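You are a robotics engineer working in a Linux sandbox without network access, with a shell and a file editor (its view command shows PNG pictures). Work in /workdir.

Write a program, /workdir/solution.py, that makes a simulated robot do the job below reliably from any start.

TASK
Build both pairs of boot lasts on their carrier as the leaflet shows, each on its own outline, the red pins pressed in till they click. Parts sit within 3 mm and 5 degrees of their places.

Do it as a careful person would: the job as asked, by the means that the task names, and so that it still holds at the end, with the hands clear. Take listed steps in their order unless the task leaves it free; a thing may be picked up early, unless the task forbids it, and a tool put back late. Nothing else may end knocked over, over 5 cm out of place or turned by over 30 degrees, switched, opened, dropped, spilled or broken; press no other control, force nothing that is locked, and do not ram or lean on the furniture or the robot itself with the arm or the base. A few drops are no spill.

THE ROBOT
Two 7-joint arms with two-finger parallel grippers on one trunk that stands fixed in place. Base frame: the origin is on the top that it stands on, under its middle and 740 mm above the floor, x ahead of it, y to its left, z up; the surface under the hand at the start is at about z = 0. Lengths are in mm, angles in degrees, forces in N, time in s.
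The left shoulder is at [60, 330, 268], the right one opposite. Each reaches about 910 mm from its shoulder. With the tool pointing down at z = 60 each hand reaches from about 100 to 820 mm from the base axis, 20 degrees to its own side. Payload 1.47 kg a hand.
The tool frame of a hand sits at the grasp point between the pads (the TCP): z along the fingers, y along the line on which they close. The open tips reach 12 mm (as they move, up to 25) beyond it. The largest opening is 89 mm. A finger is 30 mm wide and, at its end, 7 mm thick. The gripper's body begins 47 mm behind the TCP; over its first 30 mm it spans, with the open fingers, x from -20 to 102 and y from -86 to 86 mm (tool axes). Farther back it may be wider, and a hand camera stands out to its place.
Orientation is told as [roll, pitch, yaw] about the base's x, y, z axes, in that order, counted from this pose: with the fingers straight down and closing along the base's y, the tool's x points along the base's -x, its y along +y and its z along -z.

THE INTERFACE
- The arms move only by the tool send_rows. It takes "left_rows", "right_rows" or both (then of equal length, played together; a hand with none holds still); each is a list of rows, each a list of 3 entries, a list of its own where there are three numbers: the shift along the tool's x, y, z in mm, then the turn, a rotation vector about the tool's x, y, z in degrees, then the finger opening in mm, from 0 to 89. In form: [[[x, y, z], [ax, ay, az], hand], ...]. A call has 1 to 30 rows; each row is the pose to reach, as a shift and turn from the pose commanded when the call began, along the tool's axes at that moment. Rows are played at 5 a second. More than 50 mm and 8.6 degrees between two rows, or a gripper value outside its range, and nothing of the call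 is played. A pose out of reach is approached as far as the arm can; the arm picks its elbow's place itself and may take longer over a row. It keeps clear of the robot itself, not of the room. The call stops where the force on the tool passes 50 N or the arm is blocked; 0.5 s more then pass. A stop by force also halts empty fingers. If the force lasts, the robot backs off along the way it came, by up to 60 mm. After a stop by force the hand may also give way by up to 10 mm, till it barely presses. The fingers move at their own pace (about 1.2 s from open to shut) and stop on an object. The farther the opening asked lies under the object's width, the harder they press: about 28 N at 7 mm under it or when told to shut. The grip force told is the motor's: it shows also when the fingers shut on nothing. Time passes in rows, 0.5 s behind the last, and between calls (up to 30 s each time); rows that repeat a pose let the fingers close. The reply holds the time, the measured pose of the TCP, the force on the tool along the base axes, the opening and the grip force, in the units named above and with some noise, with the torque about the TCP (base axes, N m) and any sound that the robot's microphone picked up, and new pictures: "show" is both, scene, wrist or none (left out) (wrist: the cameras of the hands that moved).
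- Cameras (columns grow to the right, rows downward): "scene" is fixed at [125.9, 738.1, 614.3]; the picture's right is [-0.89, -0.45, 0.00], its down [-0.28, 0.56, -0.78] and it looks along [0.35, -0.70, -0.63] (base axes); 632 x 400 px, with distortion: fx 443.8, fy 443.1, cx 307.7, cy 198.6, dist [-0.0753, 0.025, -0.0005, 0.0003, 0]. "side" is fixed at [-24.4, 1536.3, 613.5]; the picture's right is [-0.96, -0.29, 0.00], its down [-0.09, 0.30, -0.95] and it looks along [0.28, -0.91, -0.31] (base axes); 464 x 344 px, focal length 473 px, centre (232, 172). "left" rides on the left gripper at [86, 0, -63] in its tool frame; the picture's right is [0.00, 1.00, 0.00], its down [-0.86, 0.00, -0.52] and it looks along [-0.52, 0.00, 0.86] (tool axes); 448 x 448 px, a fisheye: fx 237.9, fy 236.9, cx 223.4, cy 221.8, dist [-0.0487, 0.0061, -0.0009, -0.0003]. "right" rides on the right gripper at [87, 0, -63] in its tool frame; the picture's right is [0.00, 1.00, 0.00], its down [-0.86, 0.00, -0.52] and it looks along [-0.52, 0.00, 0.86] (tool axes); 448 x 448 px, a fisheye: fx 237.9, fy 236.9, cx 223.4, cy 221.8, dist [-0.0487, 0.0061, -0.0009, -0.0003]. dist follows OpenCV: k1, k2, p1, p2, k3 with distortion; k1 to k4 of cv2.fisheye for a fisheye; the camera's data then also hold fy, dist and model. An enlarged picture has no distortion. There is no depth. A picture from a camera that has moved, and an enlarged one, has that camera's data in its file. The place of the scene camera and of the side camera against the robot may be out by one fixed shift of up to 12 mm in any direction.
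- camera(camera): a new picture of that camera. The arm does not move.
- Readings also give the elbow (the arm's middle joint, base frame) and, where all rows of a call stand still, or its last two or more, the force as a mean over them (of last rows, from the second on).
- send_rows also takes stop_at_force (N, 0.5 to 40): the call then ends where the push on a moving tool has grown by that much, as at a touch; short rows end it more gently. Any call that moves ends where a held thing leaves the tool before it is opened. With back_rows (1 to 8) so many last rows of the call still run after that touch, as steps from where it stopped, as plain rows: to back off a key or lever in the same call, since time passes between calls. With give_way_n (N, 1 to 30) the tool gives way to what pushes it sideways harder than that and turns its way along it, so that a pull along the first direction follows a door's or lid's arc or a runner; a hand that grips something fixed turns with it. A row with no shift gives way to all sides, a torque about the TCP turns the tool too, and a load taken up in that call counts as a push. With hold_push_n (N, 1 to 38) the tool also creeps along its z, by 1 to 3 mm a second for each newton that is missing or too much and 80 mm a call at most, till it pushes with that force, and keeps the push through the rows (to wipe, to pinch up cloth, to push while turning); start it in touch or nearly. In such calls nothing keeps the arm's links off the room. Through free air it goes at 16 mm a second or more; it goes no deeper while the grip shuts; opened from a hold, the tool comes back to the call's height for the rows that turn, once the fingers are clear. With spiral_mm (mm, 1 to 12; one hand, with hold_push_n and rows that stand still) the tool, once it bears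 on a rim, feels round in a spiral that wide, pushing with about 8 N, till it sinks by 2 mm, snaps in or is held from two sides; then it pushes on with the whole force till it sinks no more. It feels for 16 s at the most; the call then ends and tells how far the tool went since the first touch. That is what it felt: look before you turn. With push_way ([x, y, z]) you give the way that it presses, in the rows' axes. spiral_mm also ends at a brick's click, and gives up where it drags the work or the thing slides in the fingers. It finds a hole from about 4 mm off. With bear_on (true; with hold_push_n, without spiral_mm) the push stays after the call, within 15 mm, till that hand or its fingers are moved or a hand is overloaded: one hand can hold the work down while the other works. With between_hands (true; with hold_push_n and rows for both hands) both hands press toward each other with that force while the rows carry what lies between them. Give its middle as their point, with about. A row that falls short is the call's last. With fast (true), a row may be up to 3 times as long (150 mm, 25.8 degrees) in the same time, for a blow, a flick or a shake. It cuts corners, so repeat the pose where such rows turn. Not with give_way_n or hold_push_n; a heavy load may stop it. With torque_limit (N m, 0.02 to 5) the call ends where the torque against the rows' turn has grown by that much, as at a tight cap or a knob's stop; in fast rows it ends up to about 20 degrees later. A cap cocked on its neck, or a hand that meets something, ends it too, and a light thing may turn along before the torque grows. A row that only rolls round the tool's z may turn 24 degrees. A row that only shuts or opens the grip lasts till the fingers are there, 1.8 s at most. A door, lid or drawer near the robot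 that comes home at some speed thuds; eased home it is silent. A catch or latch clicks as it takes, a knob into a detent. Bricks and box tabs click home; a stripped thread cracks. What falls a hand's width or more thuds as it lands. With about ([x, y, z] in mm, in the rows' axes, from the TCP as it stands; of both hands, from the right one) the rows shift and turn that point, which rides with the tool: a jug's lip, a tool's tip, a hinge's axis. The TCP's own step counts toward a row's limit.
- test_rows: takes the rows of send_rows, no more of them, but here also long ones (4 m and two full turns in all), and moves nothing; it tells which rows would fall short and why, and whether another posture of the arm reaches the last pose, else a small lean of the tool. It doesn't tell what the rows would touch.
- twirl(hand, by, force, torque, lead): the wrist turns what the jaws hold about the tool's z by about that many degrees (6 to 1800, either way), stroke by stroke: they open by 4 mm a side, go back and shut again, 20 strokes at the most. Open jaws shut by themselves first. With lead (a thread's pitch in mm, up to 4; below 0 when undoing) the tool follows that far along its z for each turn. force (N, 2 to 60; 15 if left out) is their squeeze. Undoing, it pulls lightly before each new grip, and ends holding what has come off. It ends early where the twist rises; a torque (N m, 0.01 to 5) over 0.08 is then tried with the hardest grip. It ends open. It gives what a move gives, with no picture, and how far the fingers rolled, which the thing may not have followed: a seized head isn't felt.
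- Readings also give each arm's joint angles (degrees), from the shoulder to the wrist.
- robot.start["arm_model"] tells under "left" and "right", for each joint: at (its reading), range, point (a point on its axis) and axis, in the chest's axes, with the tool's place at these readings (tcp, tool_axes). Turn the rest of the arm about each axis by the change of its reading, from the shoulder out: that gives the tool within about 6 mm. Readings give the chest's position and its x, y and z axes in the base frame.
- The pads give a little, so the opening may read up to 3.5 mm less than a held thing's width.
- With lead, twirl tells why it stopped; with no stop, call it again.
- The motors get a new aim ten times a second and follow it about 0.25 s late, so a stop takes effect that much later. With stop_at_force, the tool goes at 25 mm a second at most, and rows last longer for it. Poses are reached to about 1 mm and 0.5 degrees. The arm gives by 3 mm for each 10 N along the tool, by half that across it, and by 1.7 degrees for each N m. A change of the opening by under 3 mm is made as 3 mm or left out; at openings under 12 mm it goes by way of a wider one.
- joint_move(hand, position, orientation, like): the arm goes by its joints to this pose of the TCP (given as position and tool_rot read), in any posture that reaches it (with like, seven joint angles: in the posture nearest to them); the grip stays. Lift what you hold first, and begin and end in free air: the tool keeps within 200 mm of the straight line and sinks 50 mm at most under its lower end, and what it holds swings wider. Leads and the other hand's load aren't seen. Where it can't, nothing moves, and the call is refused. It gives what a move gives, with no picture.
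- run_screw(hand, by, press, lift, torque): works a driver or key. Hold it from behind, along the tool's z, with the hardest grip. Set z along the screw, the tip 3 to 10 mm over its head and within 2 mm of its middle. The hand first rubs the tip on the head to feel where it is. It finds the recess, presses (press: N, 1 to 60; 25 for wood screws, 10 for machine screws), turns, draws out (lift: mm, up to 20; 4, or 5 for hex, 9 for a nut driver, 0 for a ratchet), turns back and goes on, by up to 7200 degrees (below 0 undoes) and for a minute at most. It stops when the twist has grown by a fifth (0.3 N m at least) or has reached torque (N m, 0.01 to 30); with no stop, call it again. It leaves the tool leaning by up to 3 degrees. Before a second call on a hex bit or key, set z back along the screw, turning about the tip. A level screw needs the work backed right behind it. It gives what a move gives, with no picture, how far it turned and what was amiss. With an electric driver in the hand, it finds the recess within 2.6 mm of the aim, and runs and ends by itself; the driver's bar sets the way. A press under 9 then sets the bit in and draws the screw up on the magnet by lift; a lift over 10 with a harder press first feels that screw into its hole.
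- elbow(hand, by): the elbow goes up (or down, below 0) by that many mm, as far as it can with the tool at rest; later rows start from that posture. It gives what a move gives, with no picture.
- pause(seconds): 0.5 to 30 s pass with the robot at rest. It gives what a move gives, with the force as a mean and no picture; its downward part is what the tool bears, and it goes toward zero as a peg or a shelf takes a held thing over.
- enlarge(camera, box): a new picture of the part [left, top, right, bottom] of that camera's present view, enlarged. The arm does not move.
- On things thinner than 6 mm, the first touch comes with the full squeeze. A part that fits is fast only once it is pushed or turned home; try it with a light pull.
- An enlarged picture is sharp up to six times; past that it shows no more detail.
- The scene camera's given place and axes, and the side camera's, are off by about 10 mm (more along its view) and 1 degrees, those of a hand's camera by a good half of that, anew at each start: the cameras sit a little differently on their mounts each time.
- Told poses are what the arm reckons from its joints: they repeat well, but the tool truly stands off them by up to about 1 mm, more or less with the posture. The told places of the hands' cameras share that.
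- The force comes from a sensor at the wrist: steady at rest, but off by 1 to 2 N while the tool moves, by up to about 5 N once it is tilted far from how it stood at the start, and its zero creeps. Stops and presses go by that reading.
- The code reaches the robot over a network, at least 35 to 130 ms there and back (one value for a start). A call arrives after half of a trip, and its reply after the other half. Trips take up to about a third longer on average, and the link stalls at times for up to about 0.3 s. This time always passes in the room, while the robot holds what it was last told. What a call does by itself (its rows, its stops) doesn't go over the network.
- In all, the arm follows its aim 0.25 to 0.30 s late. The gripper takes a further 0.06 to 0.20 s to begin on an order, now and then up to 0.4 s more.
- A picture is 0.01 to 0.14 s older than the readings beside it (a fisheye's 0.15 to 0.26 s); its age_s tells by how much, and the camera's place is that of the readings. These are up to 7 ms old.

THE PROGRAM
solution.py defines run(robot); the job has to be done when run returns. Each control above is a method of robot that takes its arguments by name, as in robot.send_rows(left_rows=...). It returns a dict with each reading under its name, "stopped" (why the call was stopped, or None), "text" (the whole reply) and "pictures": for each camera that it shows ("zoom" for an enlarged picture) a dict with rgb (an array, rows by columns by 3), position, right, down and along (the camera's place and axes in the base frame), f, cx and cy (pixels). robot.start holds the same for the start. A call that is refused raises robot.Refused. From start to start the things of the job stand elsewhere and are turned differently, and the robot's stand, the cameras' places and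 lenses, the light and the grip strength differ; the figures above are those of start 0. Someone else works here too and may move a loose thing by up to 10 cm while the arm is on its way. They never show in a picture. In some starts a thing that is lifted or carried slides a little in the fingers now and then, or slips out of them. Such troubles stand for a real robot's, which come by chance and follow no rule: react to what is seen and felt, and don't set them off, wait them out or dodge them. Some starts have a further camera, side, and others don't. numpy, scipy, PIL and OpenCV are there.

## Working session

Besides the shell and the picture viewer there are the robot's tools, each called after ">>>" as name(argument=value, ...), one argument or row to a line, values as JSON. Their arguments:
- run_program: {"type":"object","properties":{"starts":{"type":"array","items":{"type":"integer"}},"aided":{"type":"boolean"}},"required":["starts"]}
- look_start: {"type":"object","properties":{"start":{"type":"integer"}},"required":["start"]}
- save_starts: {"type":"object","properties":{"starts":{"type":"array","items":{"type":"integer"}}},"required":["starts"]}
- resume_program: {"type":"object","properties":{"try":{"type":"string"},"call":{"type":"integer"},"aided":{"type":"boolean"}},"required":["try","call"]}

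Start 0 reads:
time_s: 0.0
left_position: [415.7, 202.9, 286.8]
left_tool_rot: [0.0, 0.0, 0.0]
left_wrist_force: [0.0, 0.0, 0.0]
left_wrist_torque: [0.0, 0.0, 0.0]
left_grip_width: 88.7
left_grasp_force: 0.0
left_joint angles: [71.5, -28.1, -42.7, 126.1, -19.2, 76.1, -142.9]
left_elbow: [61.0, 439.9, 544.9]
right_position: [414.2, -206.6, 246.3]
right_tool_rot: [0.0, 0.0, 0.0]
right_wrist_force: [0.0, 0.0, 0.0]
right_wrist_torque: [0.0, 0.0, 0.0]
right_grip_width: 88.7
right_grasp_force: 0.0
right_joint angles: [65.4, -25.5, -40.3, 132.3, -17.4, 68.6, -145.5]
right_elbow: [53.1, -425.9, 549.9]
chest position: [-0.1, 0.0, 268.0]
chest axes: [[1.0, -0.0003, 0.0], [0.0003, 1.0, 0.0], [0.0, 0.0, 1.0]]
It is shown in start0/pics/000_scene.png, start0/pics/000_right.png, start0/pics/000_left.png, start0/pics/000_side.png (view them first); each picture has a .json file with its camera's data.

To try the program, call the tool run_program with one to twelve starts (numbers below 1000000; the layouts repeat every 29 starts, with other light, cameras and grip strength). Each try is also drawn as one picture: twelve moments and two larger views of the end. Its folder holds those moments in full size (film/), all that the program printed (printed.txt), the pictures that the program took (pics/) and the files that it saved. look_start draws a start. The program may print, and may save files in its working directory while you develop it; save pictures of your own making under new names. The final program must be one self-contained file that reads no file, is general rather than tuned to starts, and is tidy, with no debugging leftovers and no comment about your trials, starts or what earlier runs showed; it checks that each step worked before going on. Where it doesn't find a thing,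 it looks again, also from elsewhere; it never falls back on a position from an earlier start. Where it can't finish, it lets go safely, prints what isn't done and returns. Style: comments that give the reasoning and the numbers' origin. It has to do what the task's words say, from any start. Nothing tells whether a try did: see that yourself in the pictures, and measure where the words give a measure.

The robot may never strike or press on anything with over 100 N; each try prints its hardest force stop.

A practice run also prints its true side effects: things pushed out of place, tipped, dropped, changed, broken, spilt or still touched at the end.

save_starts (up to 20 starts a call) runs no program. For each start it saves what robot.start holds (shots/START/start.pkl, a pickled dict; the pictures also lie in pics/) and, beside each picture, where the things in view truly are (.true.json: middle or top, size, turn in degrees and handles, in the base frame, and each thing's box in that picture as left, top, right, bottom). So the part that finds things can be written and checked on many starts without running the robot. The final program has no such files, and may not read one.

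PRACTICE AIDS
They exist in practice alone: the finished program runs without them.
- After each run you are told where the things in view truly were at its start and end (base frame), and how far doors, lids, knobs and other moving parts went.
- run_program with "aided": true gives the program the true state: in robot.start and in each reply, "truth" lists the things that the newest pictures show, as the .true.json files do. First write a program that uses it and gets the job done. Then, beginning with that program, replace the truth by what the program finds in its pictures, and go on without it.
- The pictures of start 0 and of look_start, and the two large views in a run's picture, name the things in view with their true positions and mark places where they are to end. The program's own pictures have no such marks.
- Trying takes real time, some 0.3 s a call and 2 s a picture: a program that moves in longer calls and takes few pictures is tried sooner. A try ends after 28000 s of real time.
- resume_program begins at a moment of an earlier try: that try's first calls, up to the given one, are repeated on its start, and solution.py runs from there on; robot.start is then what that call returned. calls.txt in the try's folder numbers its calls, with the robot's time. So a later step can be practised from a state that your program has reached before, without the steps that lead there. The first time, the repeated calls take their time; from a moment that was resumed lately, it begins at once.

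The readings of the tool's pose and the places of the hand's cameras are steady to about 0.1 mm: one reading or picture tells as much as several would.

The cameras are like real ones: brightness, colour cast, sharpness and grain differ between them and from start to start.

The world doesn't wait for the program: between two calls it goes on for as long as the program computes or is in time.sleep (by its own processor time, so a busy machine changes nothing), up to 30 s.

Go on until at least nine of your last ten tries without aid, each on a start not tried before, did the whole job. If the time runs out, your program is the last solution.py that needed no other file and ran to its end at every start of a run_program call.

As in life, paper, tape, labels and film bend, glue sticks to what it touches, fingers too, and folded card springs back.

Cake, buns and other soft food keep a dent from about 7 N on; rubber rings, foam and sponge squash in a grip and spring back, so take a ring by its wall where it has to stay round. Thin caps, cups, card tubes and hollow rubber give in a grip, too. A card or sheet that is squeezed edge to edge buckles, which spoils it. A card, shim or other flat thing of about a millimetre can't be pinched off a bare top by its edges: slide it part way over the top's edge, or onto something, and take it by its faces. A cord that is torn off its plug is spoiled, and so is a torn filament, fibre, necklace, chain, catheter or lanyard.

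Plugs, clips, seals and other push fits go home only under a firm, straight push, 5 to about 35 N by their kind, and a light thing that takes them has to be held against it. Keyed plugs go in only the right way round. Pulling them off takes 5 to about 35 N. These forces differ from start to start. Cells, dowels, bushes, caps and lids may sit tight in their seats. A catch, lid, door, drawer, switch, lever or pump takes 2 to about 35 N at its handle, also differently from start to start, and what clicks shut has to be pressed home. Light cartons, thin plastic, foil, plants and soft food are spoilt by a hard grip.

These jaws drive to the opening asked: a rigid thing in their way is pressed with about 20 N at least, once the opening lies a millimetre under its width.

```bash
cd /workdir; ls -laR . | head -60; cat start0/pics/*.json
```

```text
.:
total 16
drwxr-xr-x  4 agent agent 4096 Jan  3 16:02 .
drwxr-xr-x 22 root  root  4096 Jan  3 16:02 ..
drwxr-xr-x  2 agent agent 4096 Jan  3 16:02 pics
drwxr-xr-x  3 agent agent 4096 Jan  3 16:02 start0

./pics:
total 8
drwxr-xr-x 2 agent agent 4096 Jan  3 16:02 .
drwxr-xr-x 4 agent agent 4096 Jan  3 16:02 ..

./start0:
total 12
drwxr-xr-x 3 agent agent 4096 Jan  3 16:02 .
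drwxr-xr-x 4 agent agent 4096 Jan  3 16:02 ..
drwxr-xr-x 2 agent agent 4096 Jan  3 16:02 pics

./start0/pics:
total 1280
drwxr-xr-x 2 agent agent   4096 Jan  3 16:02 .
drwxr-xr-x 3 agent agent   4096 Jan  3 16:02 ..
-rw-r--r-- 1 agent agent    269 Jan  1  1970 000_left.json
-rw-r--r-- 1 agent agent 329011 Jan  1  1970 000_left.png
-rw-r--r-- 1 agent agent    273 Jan  1  1970 000_right.json
-rw-r--r-- 1 agent agent 300713 Jan  1  1970 000_right.png
-rw-r--r-- 1 agent agent    274 Jan  1  1970 000_scene.json
-rw-r--r-- 1 agent agent 397955 Jan  1  1970 000_scene.png
-rw-r--r-- 1 agent agent    196 Jan  1  1970 000_side.json
-rw-r--r-- 1 agent agent 249613 Jan  1  1970 000_side.png
{"position": [329.8, 201.7, 352.4], "right": [-0.0, 1.0, -0.0009], "down": [0.8559, 0.0004, 0.5171], "along": [0.5171, -0.0008, -0.8559], "f": 237.9, "cx": 223.4, "cy": 221.8, "fy": 236.9, "dist": [-0.0487, 0.0061, -0.0009, -0.0003], "model": "fisheye", "age_s": 0.221}{"position": [327.1, -206.2, 307.9], "right": [-0.0001, 1.0, -0.0014], "down": [0.8564, 0.0008, 0.5164], "along": [0.5164, -0.0011, -0.8564], "f": 237.9, "cx": 223.4, "cy": 221.8, "fy": 236.9, "dist": [-0.0487, 0.0061, -0.0009, -0.0003], "model": "fisheye", "age_s": 0.216}{"position": [125.9, 738.1, 614.3], "right": [-0.8942, -0.4477, 0.0], "down": [-0.2803, 0.5599, -0.7797], "along": [0.3491, -0.6972, -0.6261], "f": 443.8, "cx": 307.7, "cy": 198.6, "fy": 443.1, "dist": [-0.0753, 0.025, -0.0005, 0.0003, 0], "model": "radial", "age_s": 0.047}{"position": [-24.4, 1536.3, 613.5], "right": [-0.9565, -0.2919, 0.0], "down": [-0.0902, 0.2956, -0.951], "along": [0.2776, -0.9096, -0.3091], "f": 472.6, "cx": 232.0, "cy": 172.0, "age_s": 0.046}
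```

View /workdir/start0/pics/000_scene.png

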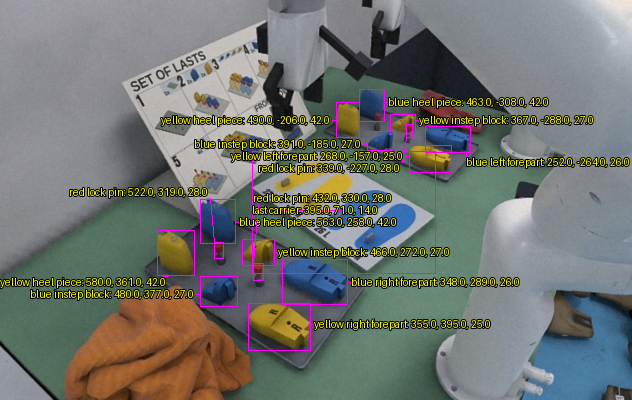

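View /workdir/start0/pics/000_right.png

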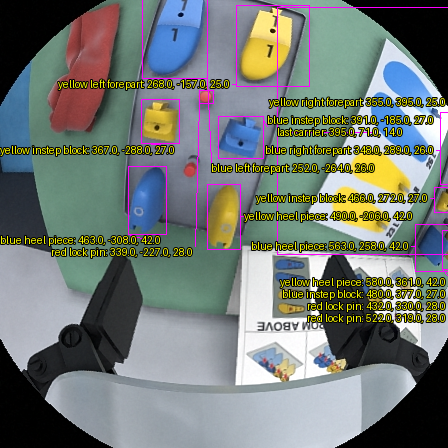

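View /workdir/start0/pics/000_left.png

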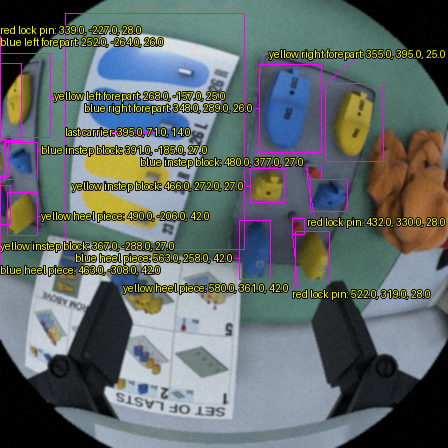

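View /workdir/start0/pics/000_side.png

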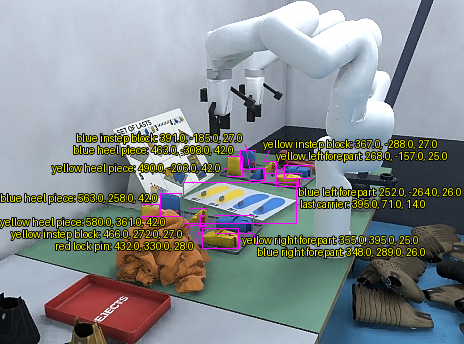

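>>> save_starts(
  starts=[0,1,2,3,4,5,6,7,8,9,10,11,12,13,14,15,16,17,18,19],
)

```text
shots/0: start.pkl, pics/000_scene.true.json, pics/000_right.true.json, pics/000_left.true.json, pics/000_side.true.json
shots/1: start.pkl, pics/000_scene.true.json, pics/000_right.true.json, pics/000_left.true.json, pics/000_side.true.json
shots/2: start.pkl, pics/000_scene.true.json, pics/000_right.true.json, pics/000_left.true.json, pics/000_side.true.json
shots/3: start.pkl, pics/000_scene.true.json, pics/000_right.true.json, pics/000_left.true.json, pics/000_side.true.json
shots/4: start.pkl, pics/000_scene.true.json, pics/000_right.true.json, pics/000_left.true.json, pics/000_side.true.json
shots/5: start.pkl, pics/000_scene.true.json, pics/000_right.true.json, pics/000_left.true.json, pics/000_side.true.json
shots/6: start.pkl, pics/000_scene.true.json, pics/000_right.true.json, pics/000_left.true.json, pics/000_side.true.json
shots/7: start.pkl, pics/000_scene.true.json, pics/000_right.true.json, pics/000_left.true.json, pics/000_side.true.json
shots/8: start.pkl, pics/000_scene.true.json, pics/000_right.true.json, pics/000_left.true.json, pics/000_side.true.json
shots/9: start.pkl, pics/000_scene.true.json, pics/000_right.true.json, pics/000_left.true.json, pics/000_side.true.json
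shots/10: start.pkl, pics/000_scene.true.json, pics/000_right.true.json, pics/000_left.true.json, pics/000_side.true.json
shots/11: start.pkl, pics/000_scene.true.json, pics/000_right.true.json, pics/000_left.true.json, pics/000_side.true.json
shots/12: start.pkl, pics/000_scene.true.json, pics/000_right.true.json, pics/000_left.true.json, pics/000_side.true.json
shots/13: start.pkl, pics/000_scene.true.json, pics/000_right.true.json, pics/000_left.true.json, pics/000_side.true.json
shots/14: start.pkl, pics/000_scene.true.json, pics/000_right.true.json, pics/000_left.true.json, pics/000_side.true.json
shots/15: start.pkl, pics/000_scene.true.json, pics/000_right.true.json, pics/000_left.true.json, pics/000_side.true.json
shots/16: start.pkl, pics/000_scene.true.json, pics/000_right.true.json, pics/000_left.true.json, pics/000_side.true.json
shots/17: start.pkl, pics/000_scene.true.json, pics/000_right.true.json, pics/000_left.true.json, pics/000_side.true.json
shots/18: start.pkl, pics/000_scene.true.json, pics/000_right.true.json, pics/000_left.true.json, pics/000_side.true.json
shots/19: start.pkl, pics/000_scene.true.json, pics/000_right.true.json, pics/000_left.true.json, pics/000_side.true.json
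```

>>> save_starts(
  starts=[20,21,22,23,24,25,26,27,28],
)

```text
shots/20: start.pkl, pics/000_scene.true.json, pics/000_right.true.json, pics/000_left.true.json, pics/000_side.true.json
shots/21: start.pkl, pics/000_scene.true.json, pics/000_right.true.json, pics/000_left.true.json, pics/000_side.true.json
shots/22: start.pkl, pics/000_scene.true.json, pics/000_right.true.json, pics/000_left.true.json, pics/000_side.true.json
shots/23: start.pkl, pics/000_scene.true.json, pics/000_right.true.json, pics/000_left.true.json, pics/000_side.true.json
shots/24: start.pkl, pics/000_scene.true.json, pics/000_right.true.json, pics/000_left.true.json, pics/000_side.true.json
shots/25: start.pkl, pics/000_scene.true.json, pics/000_right.true.json, pics/000_left.true.json, pics/000_side.true.json
shots/26: start.pkl, pics/000_scene.true.json, pics/000_right.true.json, pics/000_left.true.json, pics/000_side.true.json
shots/27: start.pkl, pics/000_scene.true.json, pics/000_right.true.json, pics/000_left.true.json, pics/000_side.true.json
shots/28: start.pkl, pics/000_scene.true.json, pics/000_right.true.json, pics/000_left.true.json, pics/000_side.true.json
```

```bash
cd /workdir; ls shots/0 shots/0/pics; cat shots/0/pics/000_scene.true.json; echo; python3 -c "
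import pickle
d=pickle.load(open('shots/0/start.pkl','rb'))
for k,v in d.items():
    if k=='pictures':
        for c,p in v.items(): print(c,{kk:(vv if kk!='rgb' else vv.shape) for kk,vv in p.items()})
    else: print(k,v)
"; nproc; free -g; python3 -V; pip list 2>/dev/null
```

```text
shots/0:
pics
start.pkl

shots/0/pics:
000_left.json
000_left.png
000_left.true.json
000_right.json
000_right.png
000_right.true.json
000_scene.json
000_scene.png
000_scene.true.json
000_side.json
000_side.png
000_side.true.json
{"time_s": 0.0, "things": [{"name": "last carrier", "centre": [395.0, 71.0, 14.0], "size": [330.0, 210.0, 28.0], "yaw": 160.0, "tilt": 0, "foot_top_z": [0.0, 28.0], "box": [252, 151, 435, 273]}, {"name": "yellow heel piece", "centre": [580.0, 361.0, 42.0], "size": [54.0, 40.0, 74.0], "yaw": -5.0, "tilt": 0, "foot_top_z": [5.0, 79.0], "box": [157, 230, 194, 275]}, {"name": "yellow left forepart", "centre": [268.0, -157.0, 25.0], "size": [102.0, 54.0, 41.0], "yaw": -10.0, "tilt": 0, "foot_top_z": [5.0, 46.0], "box": [409, 145, 451, 172]}, {"name": "yellow instep block", "centre": [466.0, 272.0, 27.0], "size": [51.0, 47.0, 44.0], "yaw": -5.0, "tilt": 0, "foot_top_z": [5.0, 49.0], "box": [242, 239, 274, 265]}, {"name": "yellow heel piece", "centre": [490.0, -206.0, 42.0], "size": [54.0, 40.0, 74.0], "yaw": -15.0, "tilt": 0, "foot_top_z": [5.0, 79.0], "box": [336, 102, 359, 137]}, {"name": "yellow right forepart", "centre": [355.0, 395.0, 25.0], "size": [102.0, 54.0, 41.0], "yaw": -10.0, "tilt": 0, "foot_top_z": [5.0, 46.0], "box": [248, 303, 310, 350]}, {"name": "yellow instep block", "centre": [367.0, -288.0, 27.0], "size": [51.0, 47.0, 44.0], "yaw": -15.0, "tilt": 0, "foot_top_z": [5.0, 49.0], "box": [390, 114, 415, 133]}, {"name": "blue heel piece", "centre": [563.0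, 258.0, 42.0], "size": [60.0, 44.0, 74.0], "yaw": -7.0, "tilt": 0, "foot_top_z": [5.0, 79.0], "box": [200, 199, 235, 243]}, {"name": "blue left forepart", "centre": [252.0, -264.0, 26.0], "size": [116.0, 59.0, 43.0], "yaw": -12.0, "tilt": 3, "foot_top_z": [1.0, 51.0], "box": [425, 126, 470, 152]}, {"name": "blue instep block", "centre": [480.0, 377.0, 27.0], "size": [51.0, 50.0, 43.0], "yaw": -7.0, "tilt": 0, "foot_top_z": [5.0, 49.0], "box": [200, 276, 237, 306]}, {"name": "blue heel piece", "centre": [463.0, -308.0, 42.0], "size": [60.0, 44.0, 74.0], "yaw": -16.0, "tilt": 0, "foot_top_z": [5.0, 79.0], "box": [359, 89, 384, 121]}, {"name": "blue right forepart", "centre": [348.0, 289.0, 26.0], "size": [116.0, 59.0, 43.0], "yaw": -11.0, "tilt": 0, "foot_top_z": [5.0, 48.0], "box": [282, 259, 347, 304]}, {"name": "blue instep block", "centre": [391.0, -185.0, 27.0], "size": [51.0, 50.0, 43.0], "yaw": -16.0, "tilt": 0, "foot_top_z": [5.0, 49.0], "box": [367, 131, 393, 150]}, {"name": "red lock pin", "centre": [432.0, 330.0, 28.0], "size": [14.0, 14.0, 47.0], "yaw": 82.0, "tilt": 0, "foot_top_z": [5.0, 52.0], "box": [253, 263, 263, 280]}, {"name": "red lock pin", "centre": [522.0, 319.0, 28.0], "size": [14.0, 14.0, 47.0], "yaw": 82.0, "tilt": 0, "foot_top_z": [5.0, 52.0], "box": [214, 242, 223, 258]}, {"name": "red lock pin", "centre": [339.0, -227.0, 28.0], "size": [14.0, 14.0, 47.0], "yaw": 77.0, "tilt": 0, "foot_top_z": [5.0, 52.0], "box": [406, 124, 412, 137]}]}
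stopped None
text time_s: 0.0
left_position: [415.7, 202.9, 286.8]
left_tool_rot: [0.0, 0.0, 0.0]
left_wrist_force: [0.0, 0.0, 0.0]
left_wrist_torque: [0.0, 0.0, 0.0]
left_grip_width: 88.7
left_grasp_force: 0.0
left_joint angles: [71.5, -28.1, -42.7, 126.1, -19.2, 76.1, -142.9]
left_elbow: [61.0, 439.9, 544.9]
right_position: [414.2, -206.6, 246.3]
right_tool_rot: [0.0, 0.0, 0.0]
right_wrist_force: [0.0, 0.0, 0.0]
right_wrist_torque: [0.0, 0.0, 0.0]
right_grip_width: 88.7
right_grasp_force: 0.0
right_joint angles: [65.4, -25.5, -40.3, 132.3, -17.4, 68.6, -145.5]
right_elbow: [53.1, -425.9, 549.9]
chest position: [-0.1, 0.0, 268.0]
chest axes: [[1.0, -0.0003, 0.0], [0.0003, 1.0, 0.0], [0.0, 0.0, 1.0]]
time_s 0.0
left_position [415.7, 202.9, 286.8]
left_tool_rot [0.0, 0.0, 0.0]
left_wrist_force [0.0, 0.0, 0.0]
left_wrist_torque [0.0, 0.0, 0.0]
left_grip_width 88.7
left_grasp_force 0.0
left_joint angles [71.5, -28.1, -42.7, 126.1, -19.2, 76.1, -142.9]
left_elbow [61.0, 439.9, 544.9]
right_position [414.2, -206.6, 246.3]
right_tool_rot [0.0, 0.0, 0.0]
right_wrist_force [0.0, 0.0, 0.0]
right_wrist_torque [0.0, 0.0, 0.0]
right_grip_width 88.7
right_grasp_force 0.0
right_joint angles [65.4, -25.5, -40.3, 132.3, -17.4, 68.6, -145.5]
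right_elbow [53.1, -425.9, 549.9]
chest position [-0.1, 0.0, 268.0]
chest axes [[1.0, -0.0003, 0.0], [0.0003, 1.0, 0.0], [0.0, 0.0, 1.0]]
scene {'position': array([125.9, 738.1, 614.3]), 'right': array([-0.8942, -0.4477,  0.    ]), 'down': array([-0.2803,  0.5599, -0.7797]), 'along': array([ 0.3491, -0.6972, -0.6261]), 'f': 443.8, 'cx': 307.7, 'cy': 198.6, 'fy': 443.1, 'dist': array([-0.0753,  0.025 , -0.0005,  0.0003,  0.    ]), 'model': 'radial', 'age_s': 0.047, 'rgb': (400, 632, 3)}
right {'position': array([ 327.1, -206.2,  307.9]), 'right': array([-1.0e-04,  1.0e+00, -1.4e-03]), 'down': array([8.564e-01, 8.000e-04, 5.164e-01]), 'along': array([ 0.5164, -0.0011, -0.8564]), 'f': 237.9, 'cx': 223.4, 'cy': 221.8, 'fy': 236.9, 'dist': array([-0.0487,  0.0061, -0.0009, -0.0003]), 'model': 'fisheye', 'age_s': 0.216, 'rgb': (448, 448, 3)}
left {'position': array([329.8, 201.7, 352.4]), 'right': array([-0.e+00,  1.e+00, -9.e-04]), 'down': array([8.559e-01, 4.000e-04, 5.171e-01]), 'along': array([ 5.171e-01, -8.000e-04, -8.559e-01]), 'f': 237.9, 'cx': 223.4, 'cy': 221.8, 'fy': 236.9, 'dist': array([-0.0487,  0.0061, -0.0009, -0.0003]), 'model': 'fisheye', 'age_s': 0.221, 'rgb': (448, 448, 3)}
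side {'position': array([ -24.4, 1536.3,  613.5]), 'right': array([-0.9565, -0.2919,  0.    ]), 'down': array([-0.0902,  0.2956, -0.951 ]), 'along': array([ 0.2776, -0.9096, -0.3091]), 'f': 472.6, 'cx': 232.0, 'cy': 172.0, 'age_s': 0.046, 'rgb': (344, 464, 3)}
arm_model {'left': {'at': [71.52, -28.15, -42.73, 126.12, -19.24, 76.12, -142.88], 'range': [[-175.0, 175.0], [-116.0, 118.0], [-175.0, 175.0], [-3.0, 181.0], [-175.0, 175.0], [-95.0, 178.0], [-175.0, 175.0]], 'point': [[60.0, 330.0, 0.0], [60.0, 330.0, 0.0], [16.2, 461.1, 258.4], [60.8, 440.1, 276.6], [355.2, 249.1, 265.5], [355.2, 249.1, 265.5], [415.8, 203.2, 168.5]], 'axis': [[0.0, 0.0, -1.0], [0.9484, 0.317, 0.0], [0.1495, -0.4474, -0.8817], [0.5071, 0.8003, -0.3201], [-0.7738, 0.5862, 0.2398], [0.6038, 0.7971, -0.0002], [0.0, 0.0003, 1.0]], 'slides': [False, False, False, False, False, False, False], 'tcp': [415.8, 203.2, 18.7], 'tool_axes': [[-1.0, 0.0004, 0.0], [0.0004, 1.0, -0.0003], [0.0, -0.0003, -1.0]]}, 'right': {'at': [65.38, -25.47, -40.31, 132.35, -17.42, 68.59, -145.53], 'range': [[-175.0, 175.0], [-116.0, 118.0], [-175.0, 175.0], [-3.0, 181.0], [-175.0, 175.0], [-95.0, 178.0], [-175.0, 175.0]], 'point': [[60.0, -330.0, 0.0], [60.0, -330.0, 0.0], [7.5, -444.6, 264.6], [53.4, -425.9, 281.8], [351.7, -249.2, 225.3], [351.7, -249.2, 225.3], [414.3, -206.3, 128.3]], 'axis': [[0.0, 0.0, 1.0], [-0.9091, 0.4166, 0.0], [-0.1791, -0.391, 0.9028], [-0.4499, 0.8486, 0.2782], [0.7673, 0.5267, -0.3658], [-0.5661, 0.8244, -0.0004], [-0.0004, -0.0007, -1.0]], 'slides': [False, False, False, False, False, False, False], 'tcp': [414.2, -206.4, -21.5], 'tool_axes': [[-1.0, -0.0001, 0.0004], [-0.0001, 1.0, -0.0007], [-0.0004, -0.0007, -1.0]]}}
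2
               total        used        free      shared  buff/cache   available
Mem:               3           0           3           0           0           3
Swap:              0           0           0
Python 3.13.15
```

```bash
cd /workdir; cat > solution.py <<'EOF'
import numpy as np
def run(robot):
    r = robot.enlarge(camera="scene", box=[110, 20, 330, 220])
    r = robot.enlarge(camera="scene", box=[120, 30, 220, 130])
    r = robot.enlarge(camera="scene", box=[190, 20, 290, 120])
    r = robot.enlarge(camera="scene", box=[150, 110, 250, 210])
    r = robot.enlarge(camera="scene", box=[245, 140, 445, 280])
    r = robot.enlarge(camera="scene", box=[140, 180, 360, 380])
    r = robot.enlarge(camera="left", box=[10, 230, 250, 430])
    r = robot.enlarge(camera="left", box=[50, 10, 260, 260])
    r = robot.enlarge(camera="right", box=[120, 0, 320, 260])
    print(r["text"]); print({k:v for k,v in r["pictures"]["zoom"].items() if k!="rgb"})
EOF
python3 - <<'EOF'
import pickle, numpy as np, cv2
ims=[]
for s in range(0,12):
    d=pickle.load(open(f'shots/{s}/start.pkl','rb'))
    im=d['pictures']['scene']['rgb']
    print(s, im.shape, list(d['pictures']), d['left_position'], d['right_position'], d['pictures']['scene']['position'], d['pictures']['left']['rgb'].shape)
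    ims.append(cv2.resize(im,(632,400)))
M=np.vstack([np.hstack(ims[i*3:i*3+3]) for i in range(4)])
cv2.imwrite('/tmp/m.png',M[:,:,::-1])
EOF
```

```text
0 (400, 632, 3) ['scene', 'right', 'left', 'side'] [415.7, 202.9, 286.8] [414.2, -206.6, 246.3] [125.9 738.1 614.3] (448, 448, 3)
1 (400, 632, 3) ['scene', 'right', 'left', 'side'] [368.9, 130.6, 311.5] [412.6, -210.0, 278.9] [  811.1 -1077.5  1279.7] (448, 448, 3)
2 (400, 632, 3) ['scene', 'right', 'left', 'side'] [462.0, -29.3, 249.3] [403.0, -505.2, 269.2] [  313.4 -1198.7  1401.1] (448, 448, 3)
3 (400, 632, 3) ['scene', 'right', 'left', 'side'] [381.0, 88.9, 327.0] [392.7, -244.3, 314.1] [ 574.5 -452.4  873.1] (448, 448, 3)
4 (400, 632, 3) ['scene', 'right', 'left', 'side'] [385.6, 70.7, 314.4] [444.9, -268.4, 270.5] [595.  543.7 682.8] (448, 448, 3)
5 (400, 632, 3) ['scene', 'right', 'left', 'side'] [385.8, 65.4, 307.6] [373.1, -273.7, 309.1] [154.4 654.7 625.2] (448, 448, 3)
6 (400, 632, 3) ['scene', 'right', 'left', 'side'] [381.5, 85.4, 325.4] [435.8, -266.5, 248.1] [564.5 541.6 730.1] (448, 448, 3)
7 (400, 632, 3) ['scene', 'right', 'left', 'side'] [389.4, -40.4, 291.3] [68.7, -730.4, 242.3] [  370.3 -1029.8   760.3] (448, 448, 3)
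8 (400, 632, 3) ['scene', 'right', 'left', 'side'] [381.4, 89.9, 288.3] [420.7, -310.2, 264.2] [ 700.2 -541.9  765.5] (448, 448, 3)
9 (400, 632, 3) ['scene', 'right', 'left', 'side'] [476.2, 119.6, 252.9] [399.8, -232.7, 317.5] [ 660.3 -483.   813. ] (448, 448, 3)
10 (400, 632, 3) ['scene', 'right', 'left', 'side'] [364.4, 142.7, 313.9] [427.6, -174.9, 249.2] [ 606.5 1030.7  746.9] (448, 448, 3)
11 (400, 632, 3) ['scene', 'right', 'left', 'side'] [385.9, 67.5, 339.8] [447.9, -387.2, 241.2] [ 445.6 -827.7 1082. ] (448, 448, 3)
```

>>> run_program(
  starts=[0],
  aided=true,
)

```text
start 0: the program ran to its end; ended at 1 s after 9 calls; force stops 0; side effects: none; picture: runs/003_start0/film.png
truly, at the start (base frame, mm): last carrier middle [395.0, 71.0, 14.0], turned 160.0 degrees; yellow heel piece middle [580.0, 361.0, 42.0], turned -5.0 degrees; yellow left forepart middle [268.0, -157.0, 25.0], turned -10.0 degrees; yellow instep block middle [466.0, 272.0, 27.0], turned -5.0 degrees; yellow heel piece middle [490.0, -206.0, 42.0], turned -15.0 degrees; yellow right forepart middle [355.0, 395.0, 25.0], turned -10.0 degrees; yellow instep block middle [367.0, -288.0, 27.0], turned -15.0 degrees; blue heel piece middle [563.0, 258.0, 42.0], turned -7.0 degrees; blue left forepart middle [252.0, -264.0, 26.0], turned -12.0 degrees; blue instep block middle [480.0, 377.0, 27.0], turned -7.0 degrees; blue heel piece middle [463.0, -308.0, 42.0], turned -16.0 degrees; blue right forepart middle [348.0, 289.0, 26.0], turned -11.0 degrees; blue instep block middle [391.0, -185.0, 27.0], turned -16.0 degrees; red lock pin middle [432.0, 330.0, 28.0], turned 82.0 degrees; red lock pin middle [522.0, 319.0, 28.0], turned 82.0 degrees; red lock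 pin middle [339.0, -227.0, 28.0], turned 77.0 degrees
truly, at the end (base frame, mm): last carrier middle [395.0, 71.0, 14.0], turned 160.0 degrees; yellow heel piece middle [580.0, 361.0, 42.0], turned -5.0 degrees; yellow left forepart middle [268.0, -157.0, 25.0], turned -10.0 degrees; yellow instep block middle [466.0, 272.0, 27.0], turned -5.0 degrees; yellow heel piece middle [490.0, -206.0, 42.0], turned -15.0 degrees; yellow right forepart middle [355.0, 395.0, 25.0], turned -10.0 degrees; yellow instep block middle [367.0, -288.0, 27.0], turned -15.0 degrees; blue heel piece middle [563.0, 258.0, 42.0], turned -7.0 degrees; blue left forepart middle [252.0, -264.0, 26.0], turned -12.0 degrees; blue instep block middle [480.0, 377.0, 27.0], turned -7.0 degrees; blue heel piece middle [463.0, -308.0, 42.0], turned -16.0 degrees; blue right forepart middle [348.0, 289.0, 26.0], turned -11.0 degrees; blue instep block middle [391.0, -185.0, 27.0], turned -16.0 degrees; red lock pin middle [432.0, 330.0, 28.0], turned 82.0 degrees; red lock pin middle [522.0, 319.0, 28.0], turned 82.0 degrees; red lock pin middle [339.0, -227.0, 28.0], turned 77.0 degrees
0.99 times; it has an f, cx and cy of its own
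{'position': array([ 327.1, -206. ,  307.8]), 'right': array([-4.0e-04,  1.0e+00, -1.5e-03]), 'down': array([0.8565, 0.0011, 0.5163]), 'along': array([ 0.5163, -0.0011, -0.8565]), 'f': 235.0, 'cx': 231.9, 'cy': 406.4, 'age_s': 0.203}
```

View /tmp/m.png

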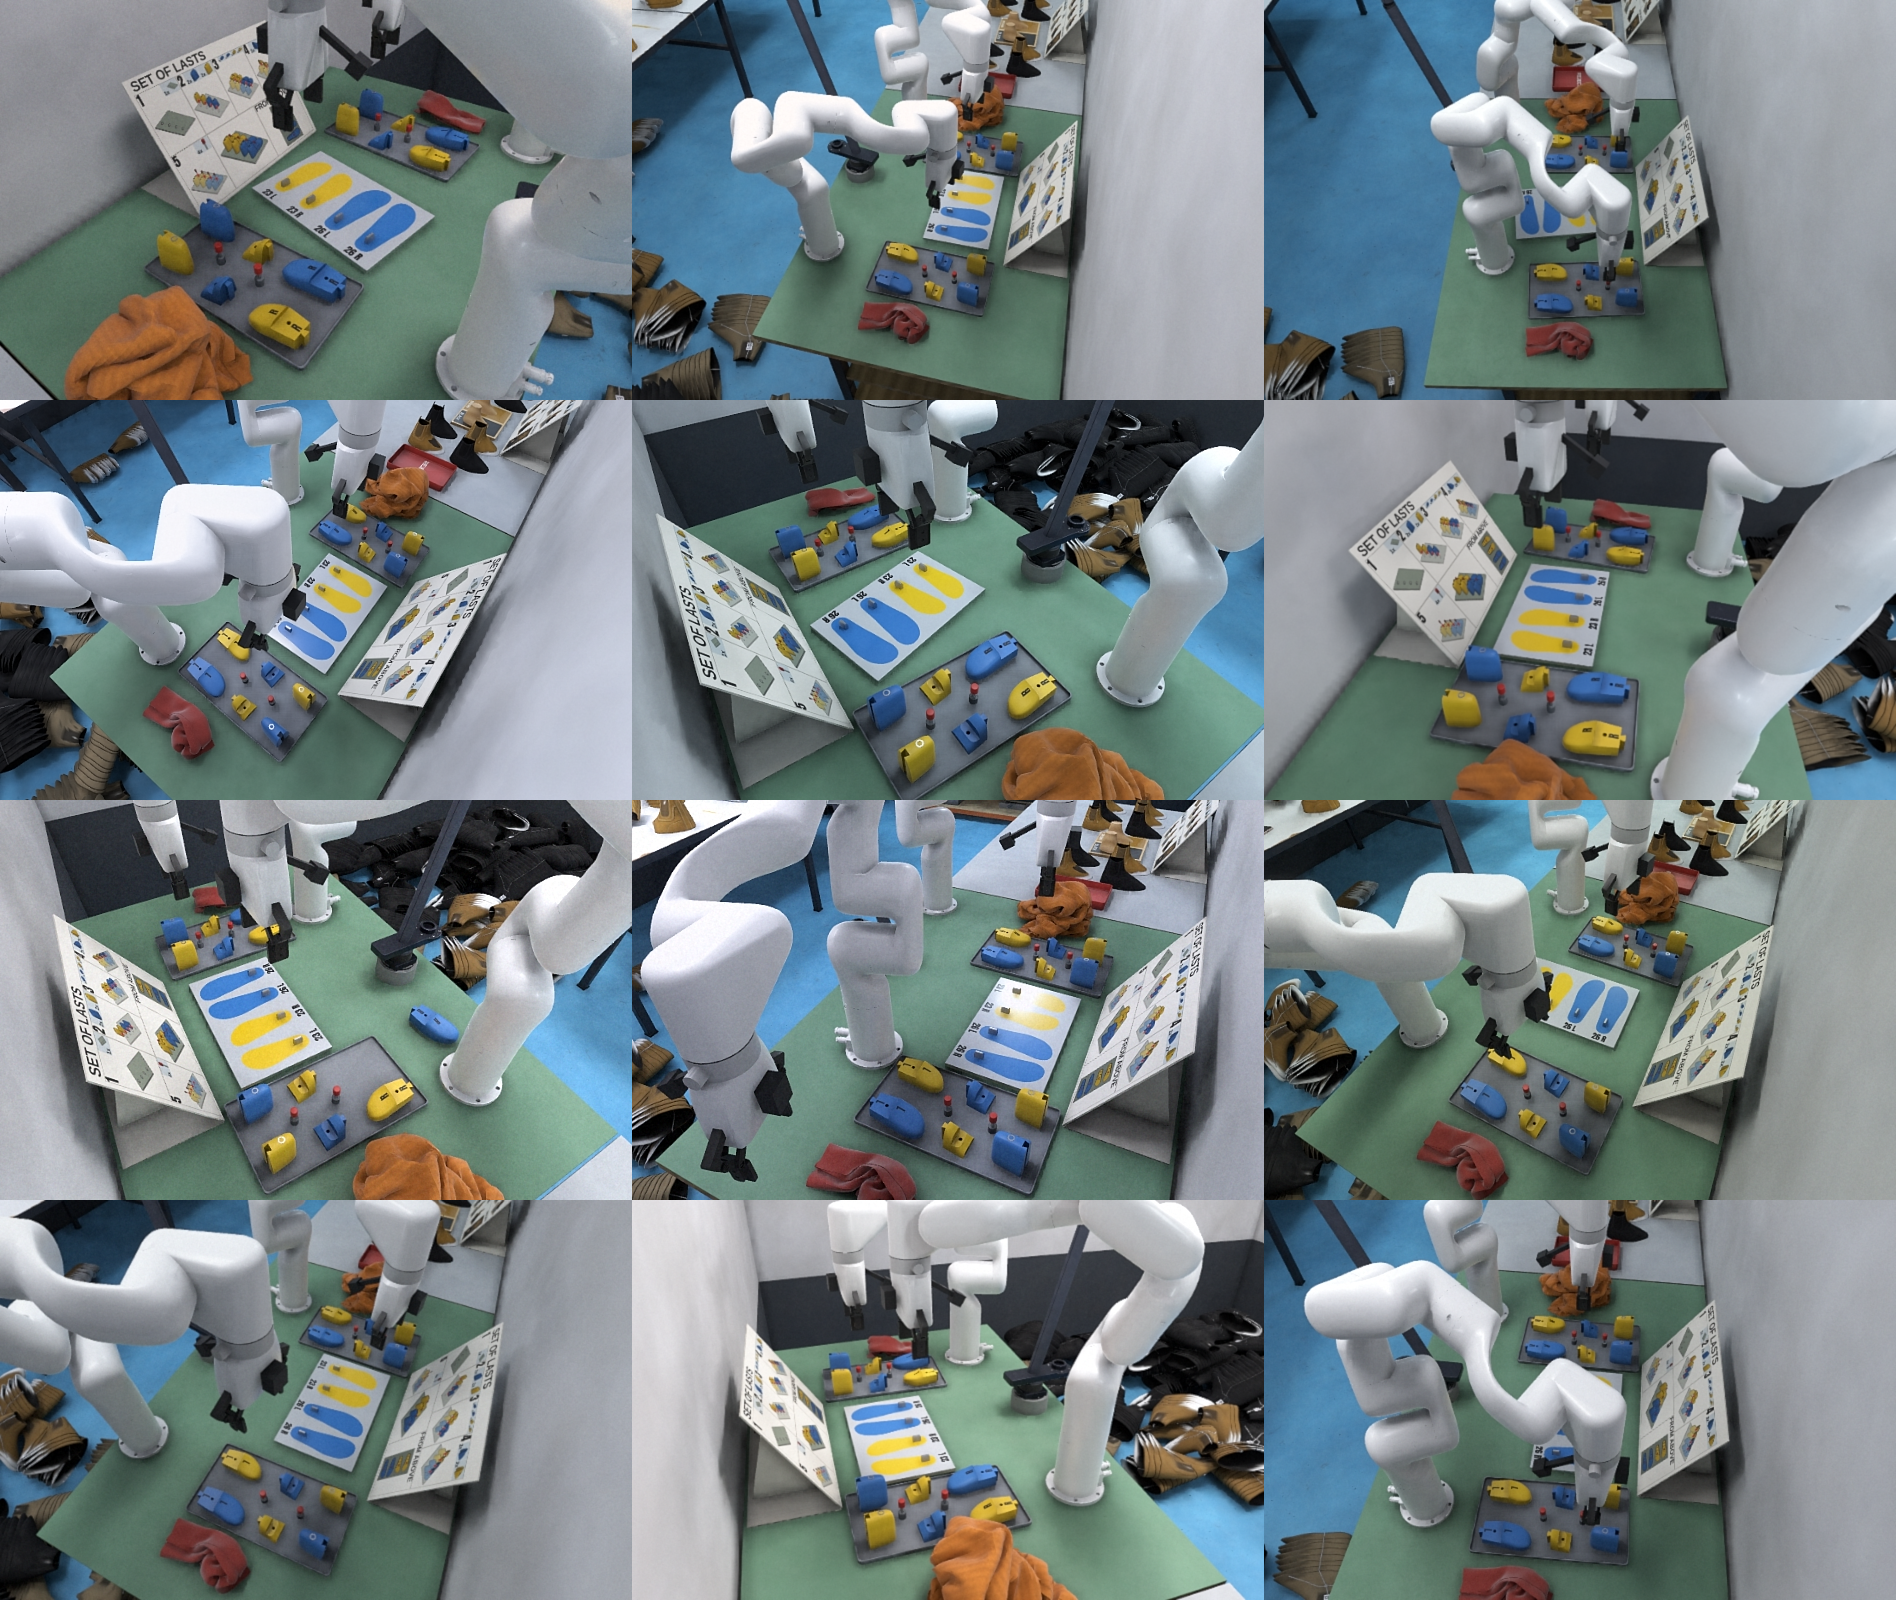

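```bash
cd /workdir; ls -R runs | head -50; cat runs/003_start0/calls.txt; cat runs/003_start0/printed.txt; python3 - <<'EOF'
import cv2,glob
for f in sorted(glob.glob('runs/003_start0/pics/*.png')): print(f, cv2.imread(f).shape)
EOF
```

```text
runs:
003_start0

runs/003_start0:
calls.txt
film
film.png
pics
printed.txt
solution.py

runs/003_start0/film:
00_0s.png
01_0s.png
02_0s.png
03_0s.png
04_0s.png
05_0s.png
06_1s.png
07_1s.png
08_1s.png
09_1s.png
10_1s.png
11_1s.png

runs/003_start0/pics:
000_left.json
000_left.png
000_right.json
000_right.png
000_scene.json
000_scene.png
000_side.json
000_side.png
001_zoom.json
001_zoom.png
002_zoom.json
002_zoom.png
003_zoom.json
003_zoom.png
004_zoom.json
004_zoom.png
005_zoom.json
005_zoom.png
006_zoom.json
006_zoom.png
007_zoom.json
007_zoom.png
008_zoom.json
008_zoom.png
1 0.1 s enlarge
2 0.1 s enlarge
3 0.2 s enlarge
4 0.3 s enlarge
5 0.4 s enlarge
6 0.5 s enlarge
7 0.6 s enlarge
8 0.6 s enlarge
9 0.7 s enlarge
0.99 times; it has an f, cx and cy of its own
{'position': array([ 327.1, -206. ,  307.8]), 'right': array([-4.0e-04,  1.0e+00, -1.5e-03]), 'down': array([0.8565, 0.0011, 0.5163]), 'along': array([ 0.5163, -0.0011, -0.8565]), 'f': 235.0, 'cx': 231.9, 'cy': 406.4, 'age_s': 0.203}
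runs/003_start0/pics/000_left.png (448, 448, 3)
runs/003_start0/pics/000_right.png (448, 448, 3)
runs/003_start0/pics/000_scene.png (400, 632, 3)
runs/003_start0/pics/000_side.png (344, 464, 3)
runs/003_start0/pics/001_zoom.png (396, 632, 3)
runs/003_start0/pics/002_zoom.png (396, 632, 3)
runs/003_start0/pics/003_zoom.png (396, 632, 3)
runs/003_start0/pics/004_zoom.png (396, 632, 3)
runs/003_start0/pics/005_zoom.png (396, 632, 3)
runs/003_start0/pics/006_zoom.png (396, 632, 3)
runs/003_start0/pics/007_zoom.png (448, 448, 3)
runs/003_start0/pics/008_zoom.png (448, 448, 3)
runs/003_start0/pics/009_zoom.png (448, 448, 3)
```

```bash
cd /workdir; cat > mont.py <<'EOF'
import sys,cv2,numpy as np
# usage: mont.py out ncols scale files...
out=sys.argv[1]; n=int(sys.argv[2]); sc=float(sys.argv[3]); fs=sys.argv[4:]
ims=[cv2.imread(f) for f in fs]
ims=[cv2.resize(i,None,fx=sc,fy=sc,interpolation=cv2.INTER_CUBIC) for i in ims]
H=max(i.shape[0] for i in ims);W=max(i.shape[1] for i in ims)
M=np.zeros((H*((len(ims)+n-1)//n),W*n,3),np.uint8)
for k,i in enumerate(ims):
    M[(k//n)*H:(k//n)*H+i.shape[0],(k%n)*W:(k%n)*W+i.shape[1]]=i
    cv2.putText(M,fs[k].split('/')[-1][:-4],((k%n)*W+3,(k//n)*H+14),0,0.5,(255,0,255),1)
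cv2.imwrite(out,M)
EOF
python3 mont.py /tmp/m.png 3 1 runs/003_start0/pics/00[1-9]_zoom.png
```

```text
(no output)
```

View /tmp/m.png

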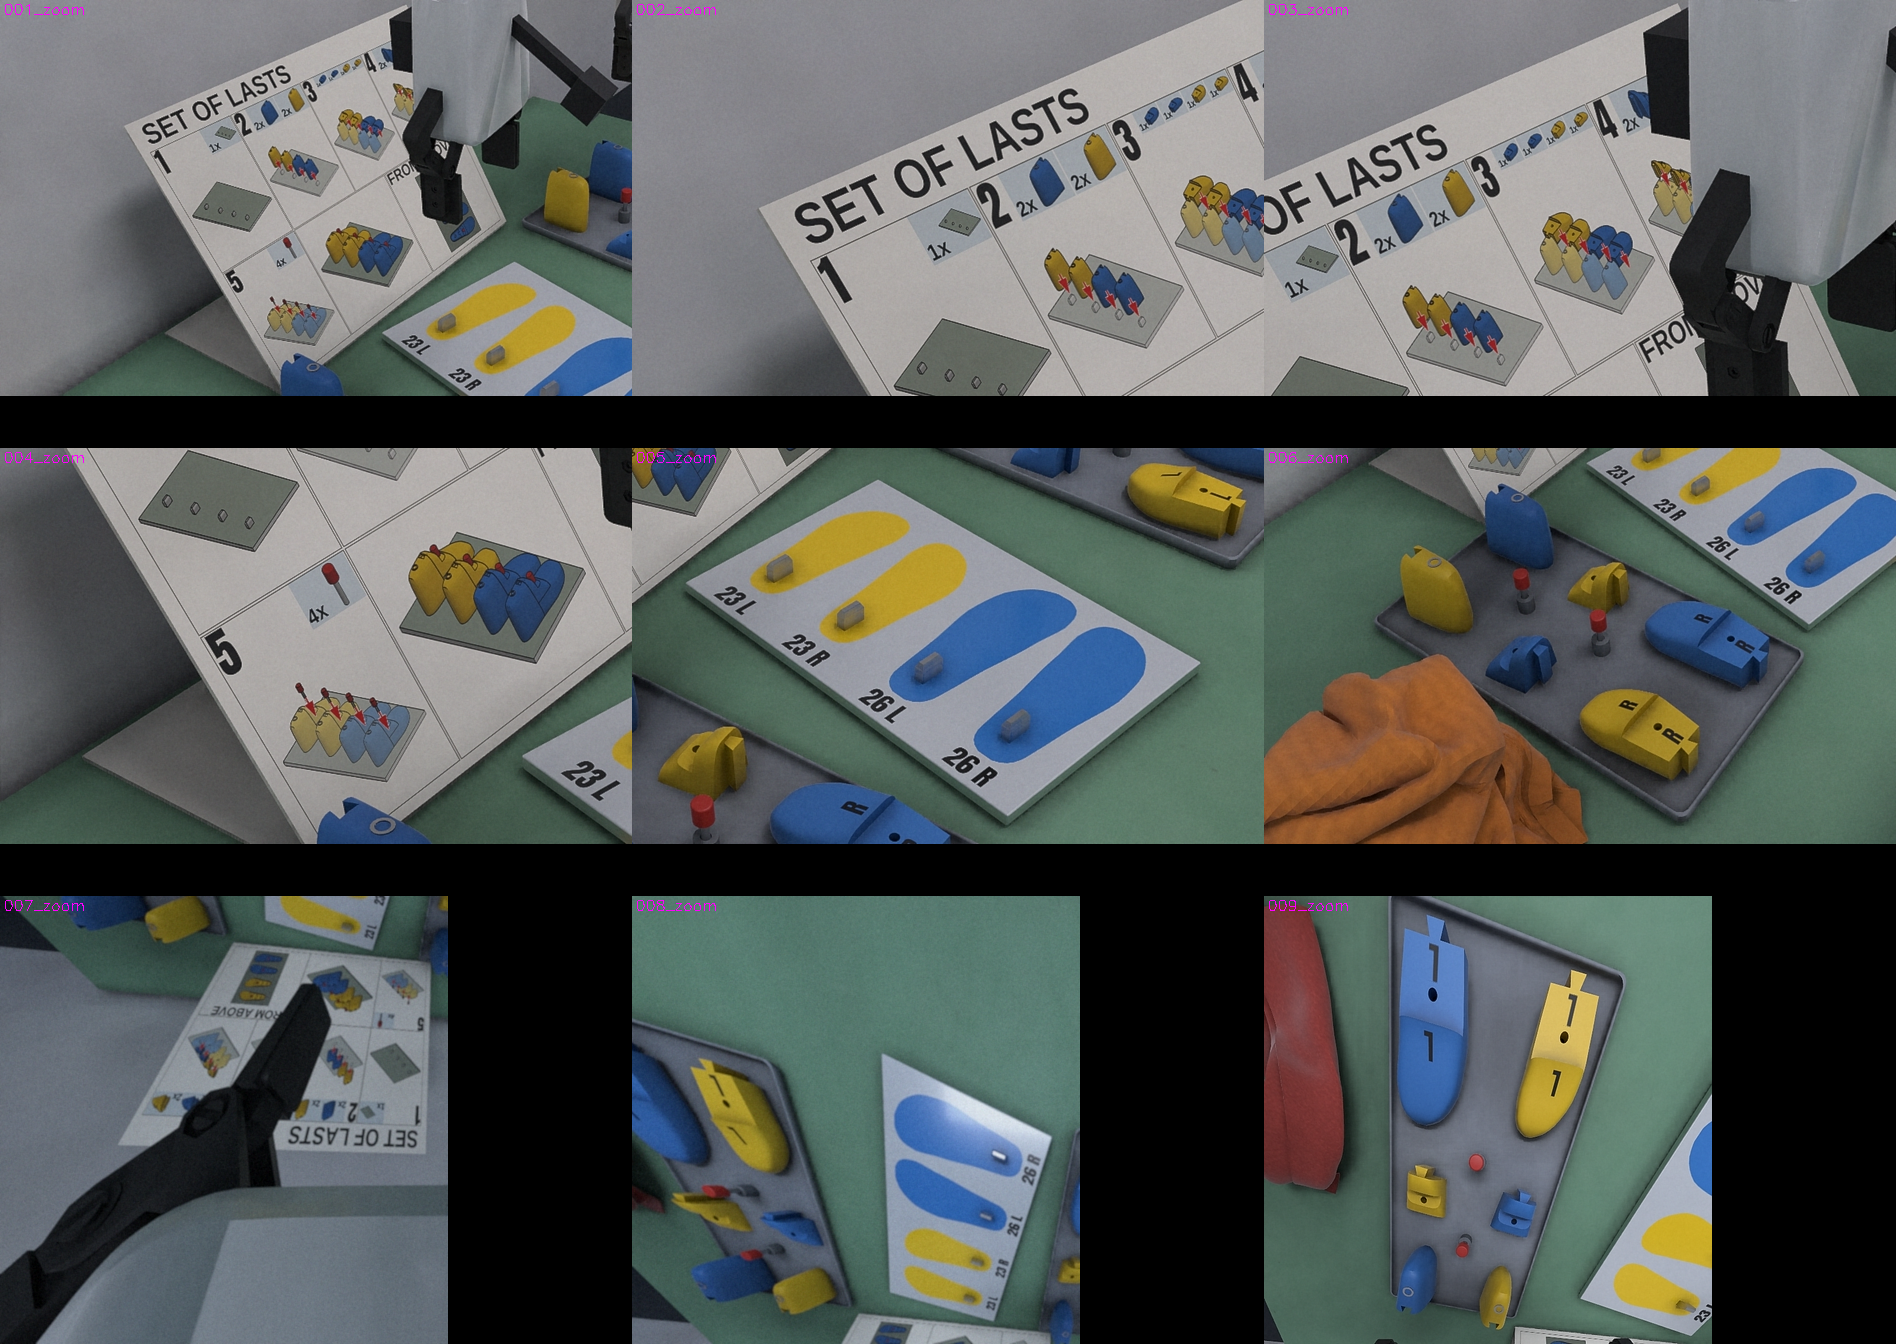

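View /workdir/runs/003_start0/film.png

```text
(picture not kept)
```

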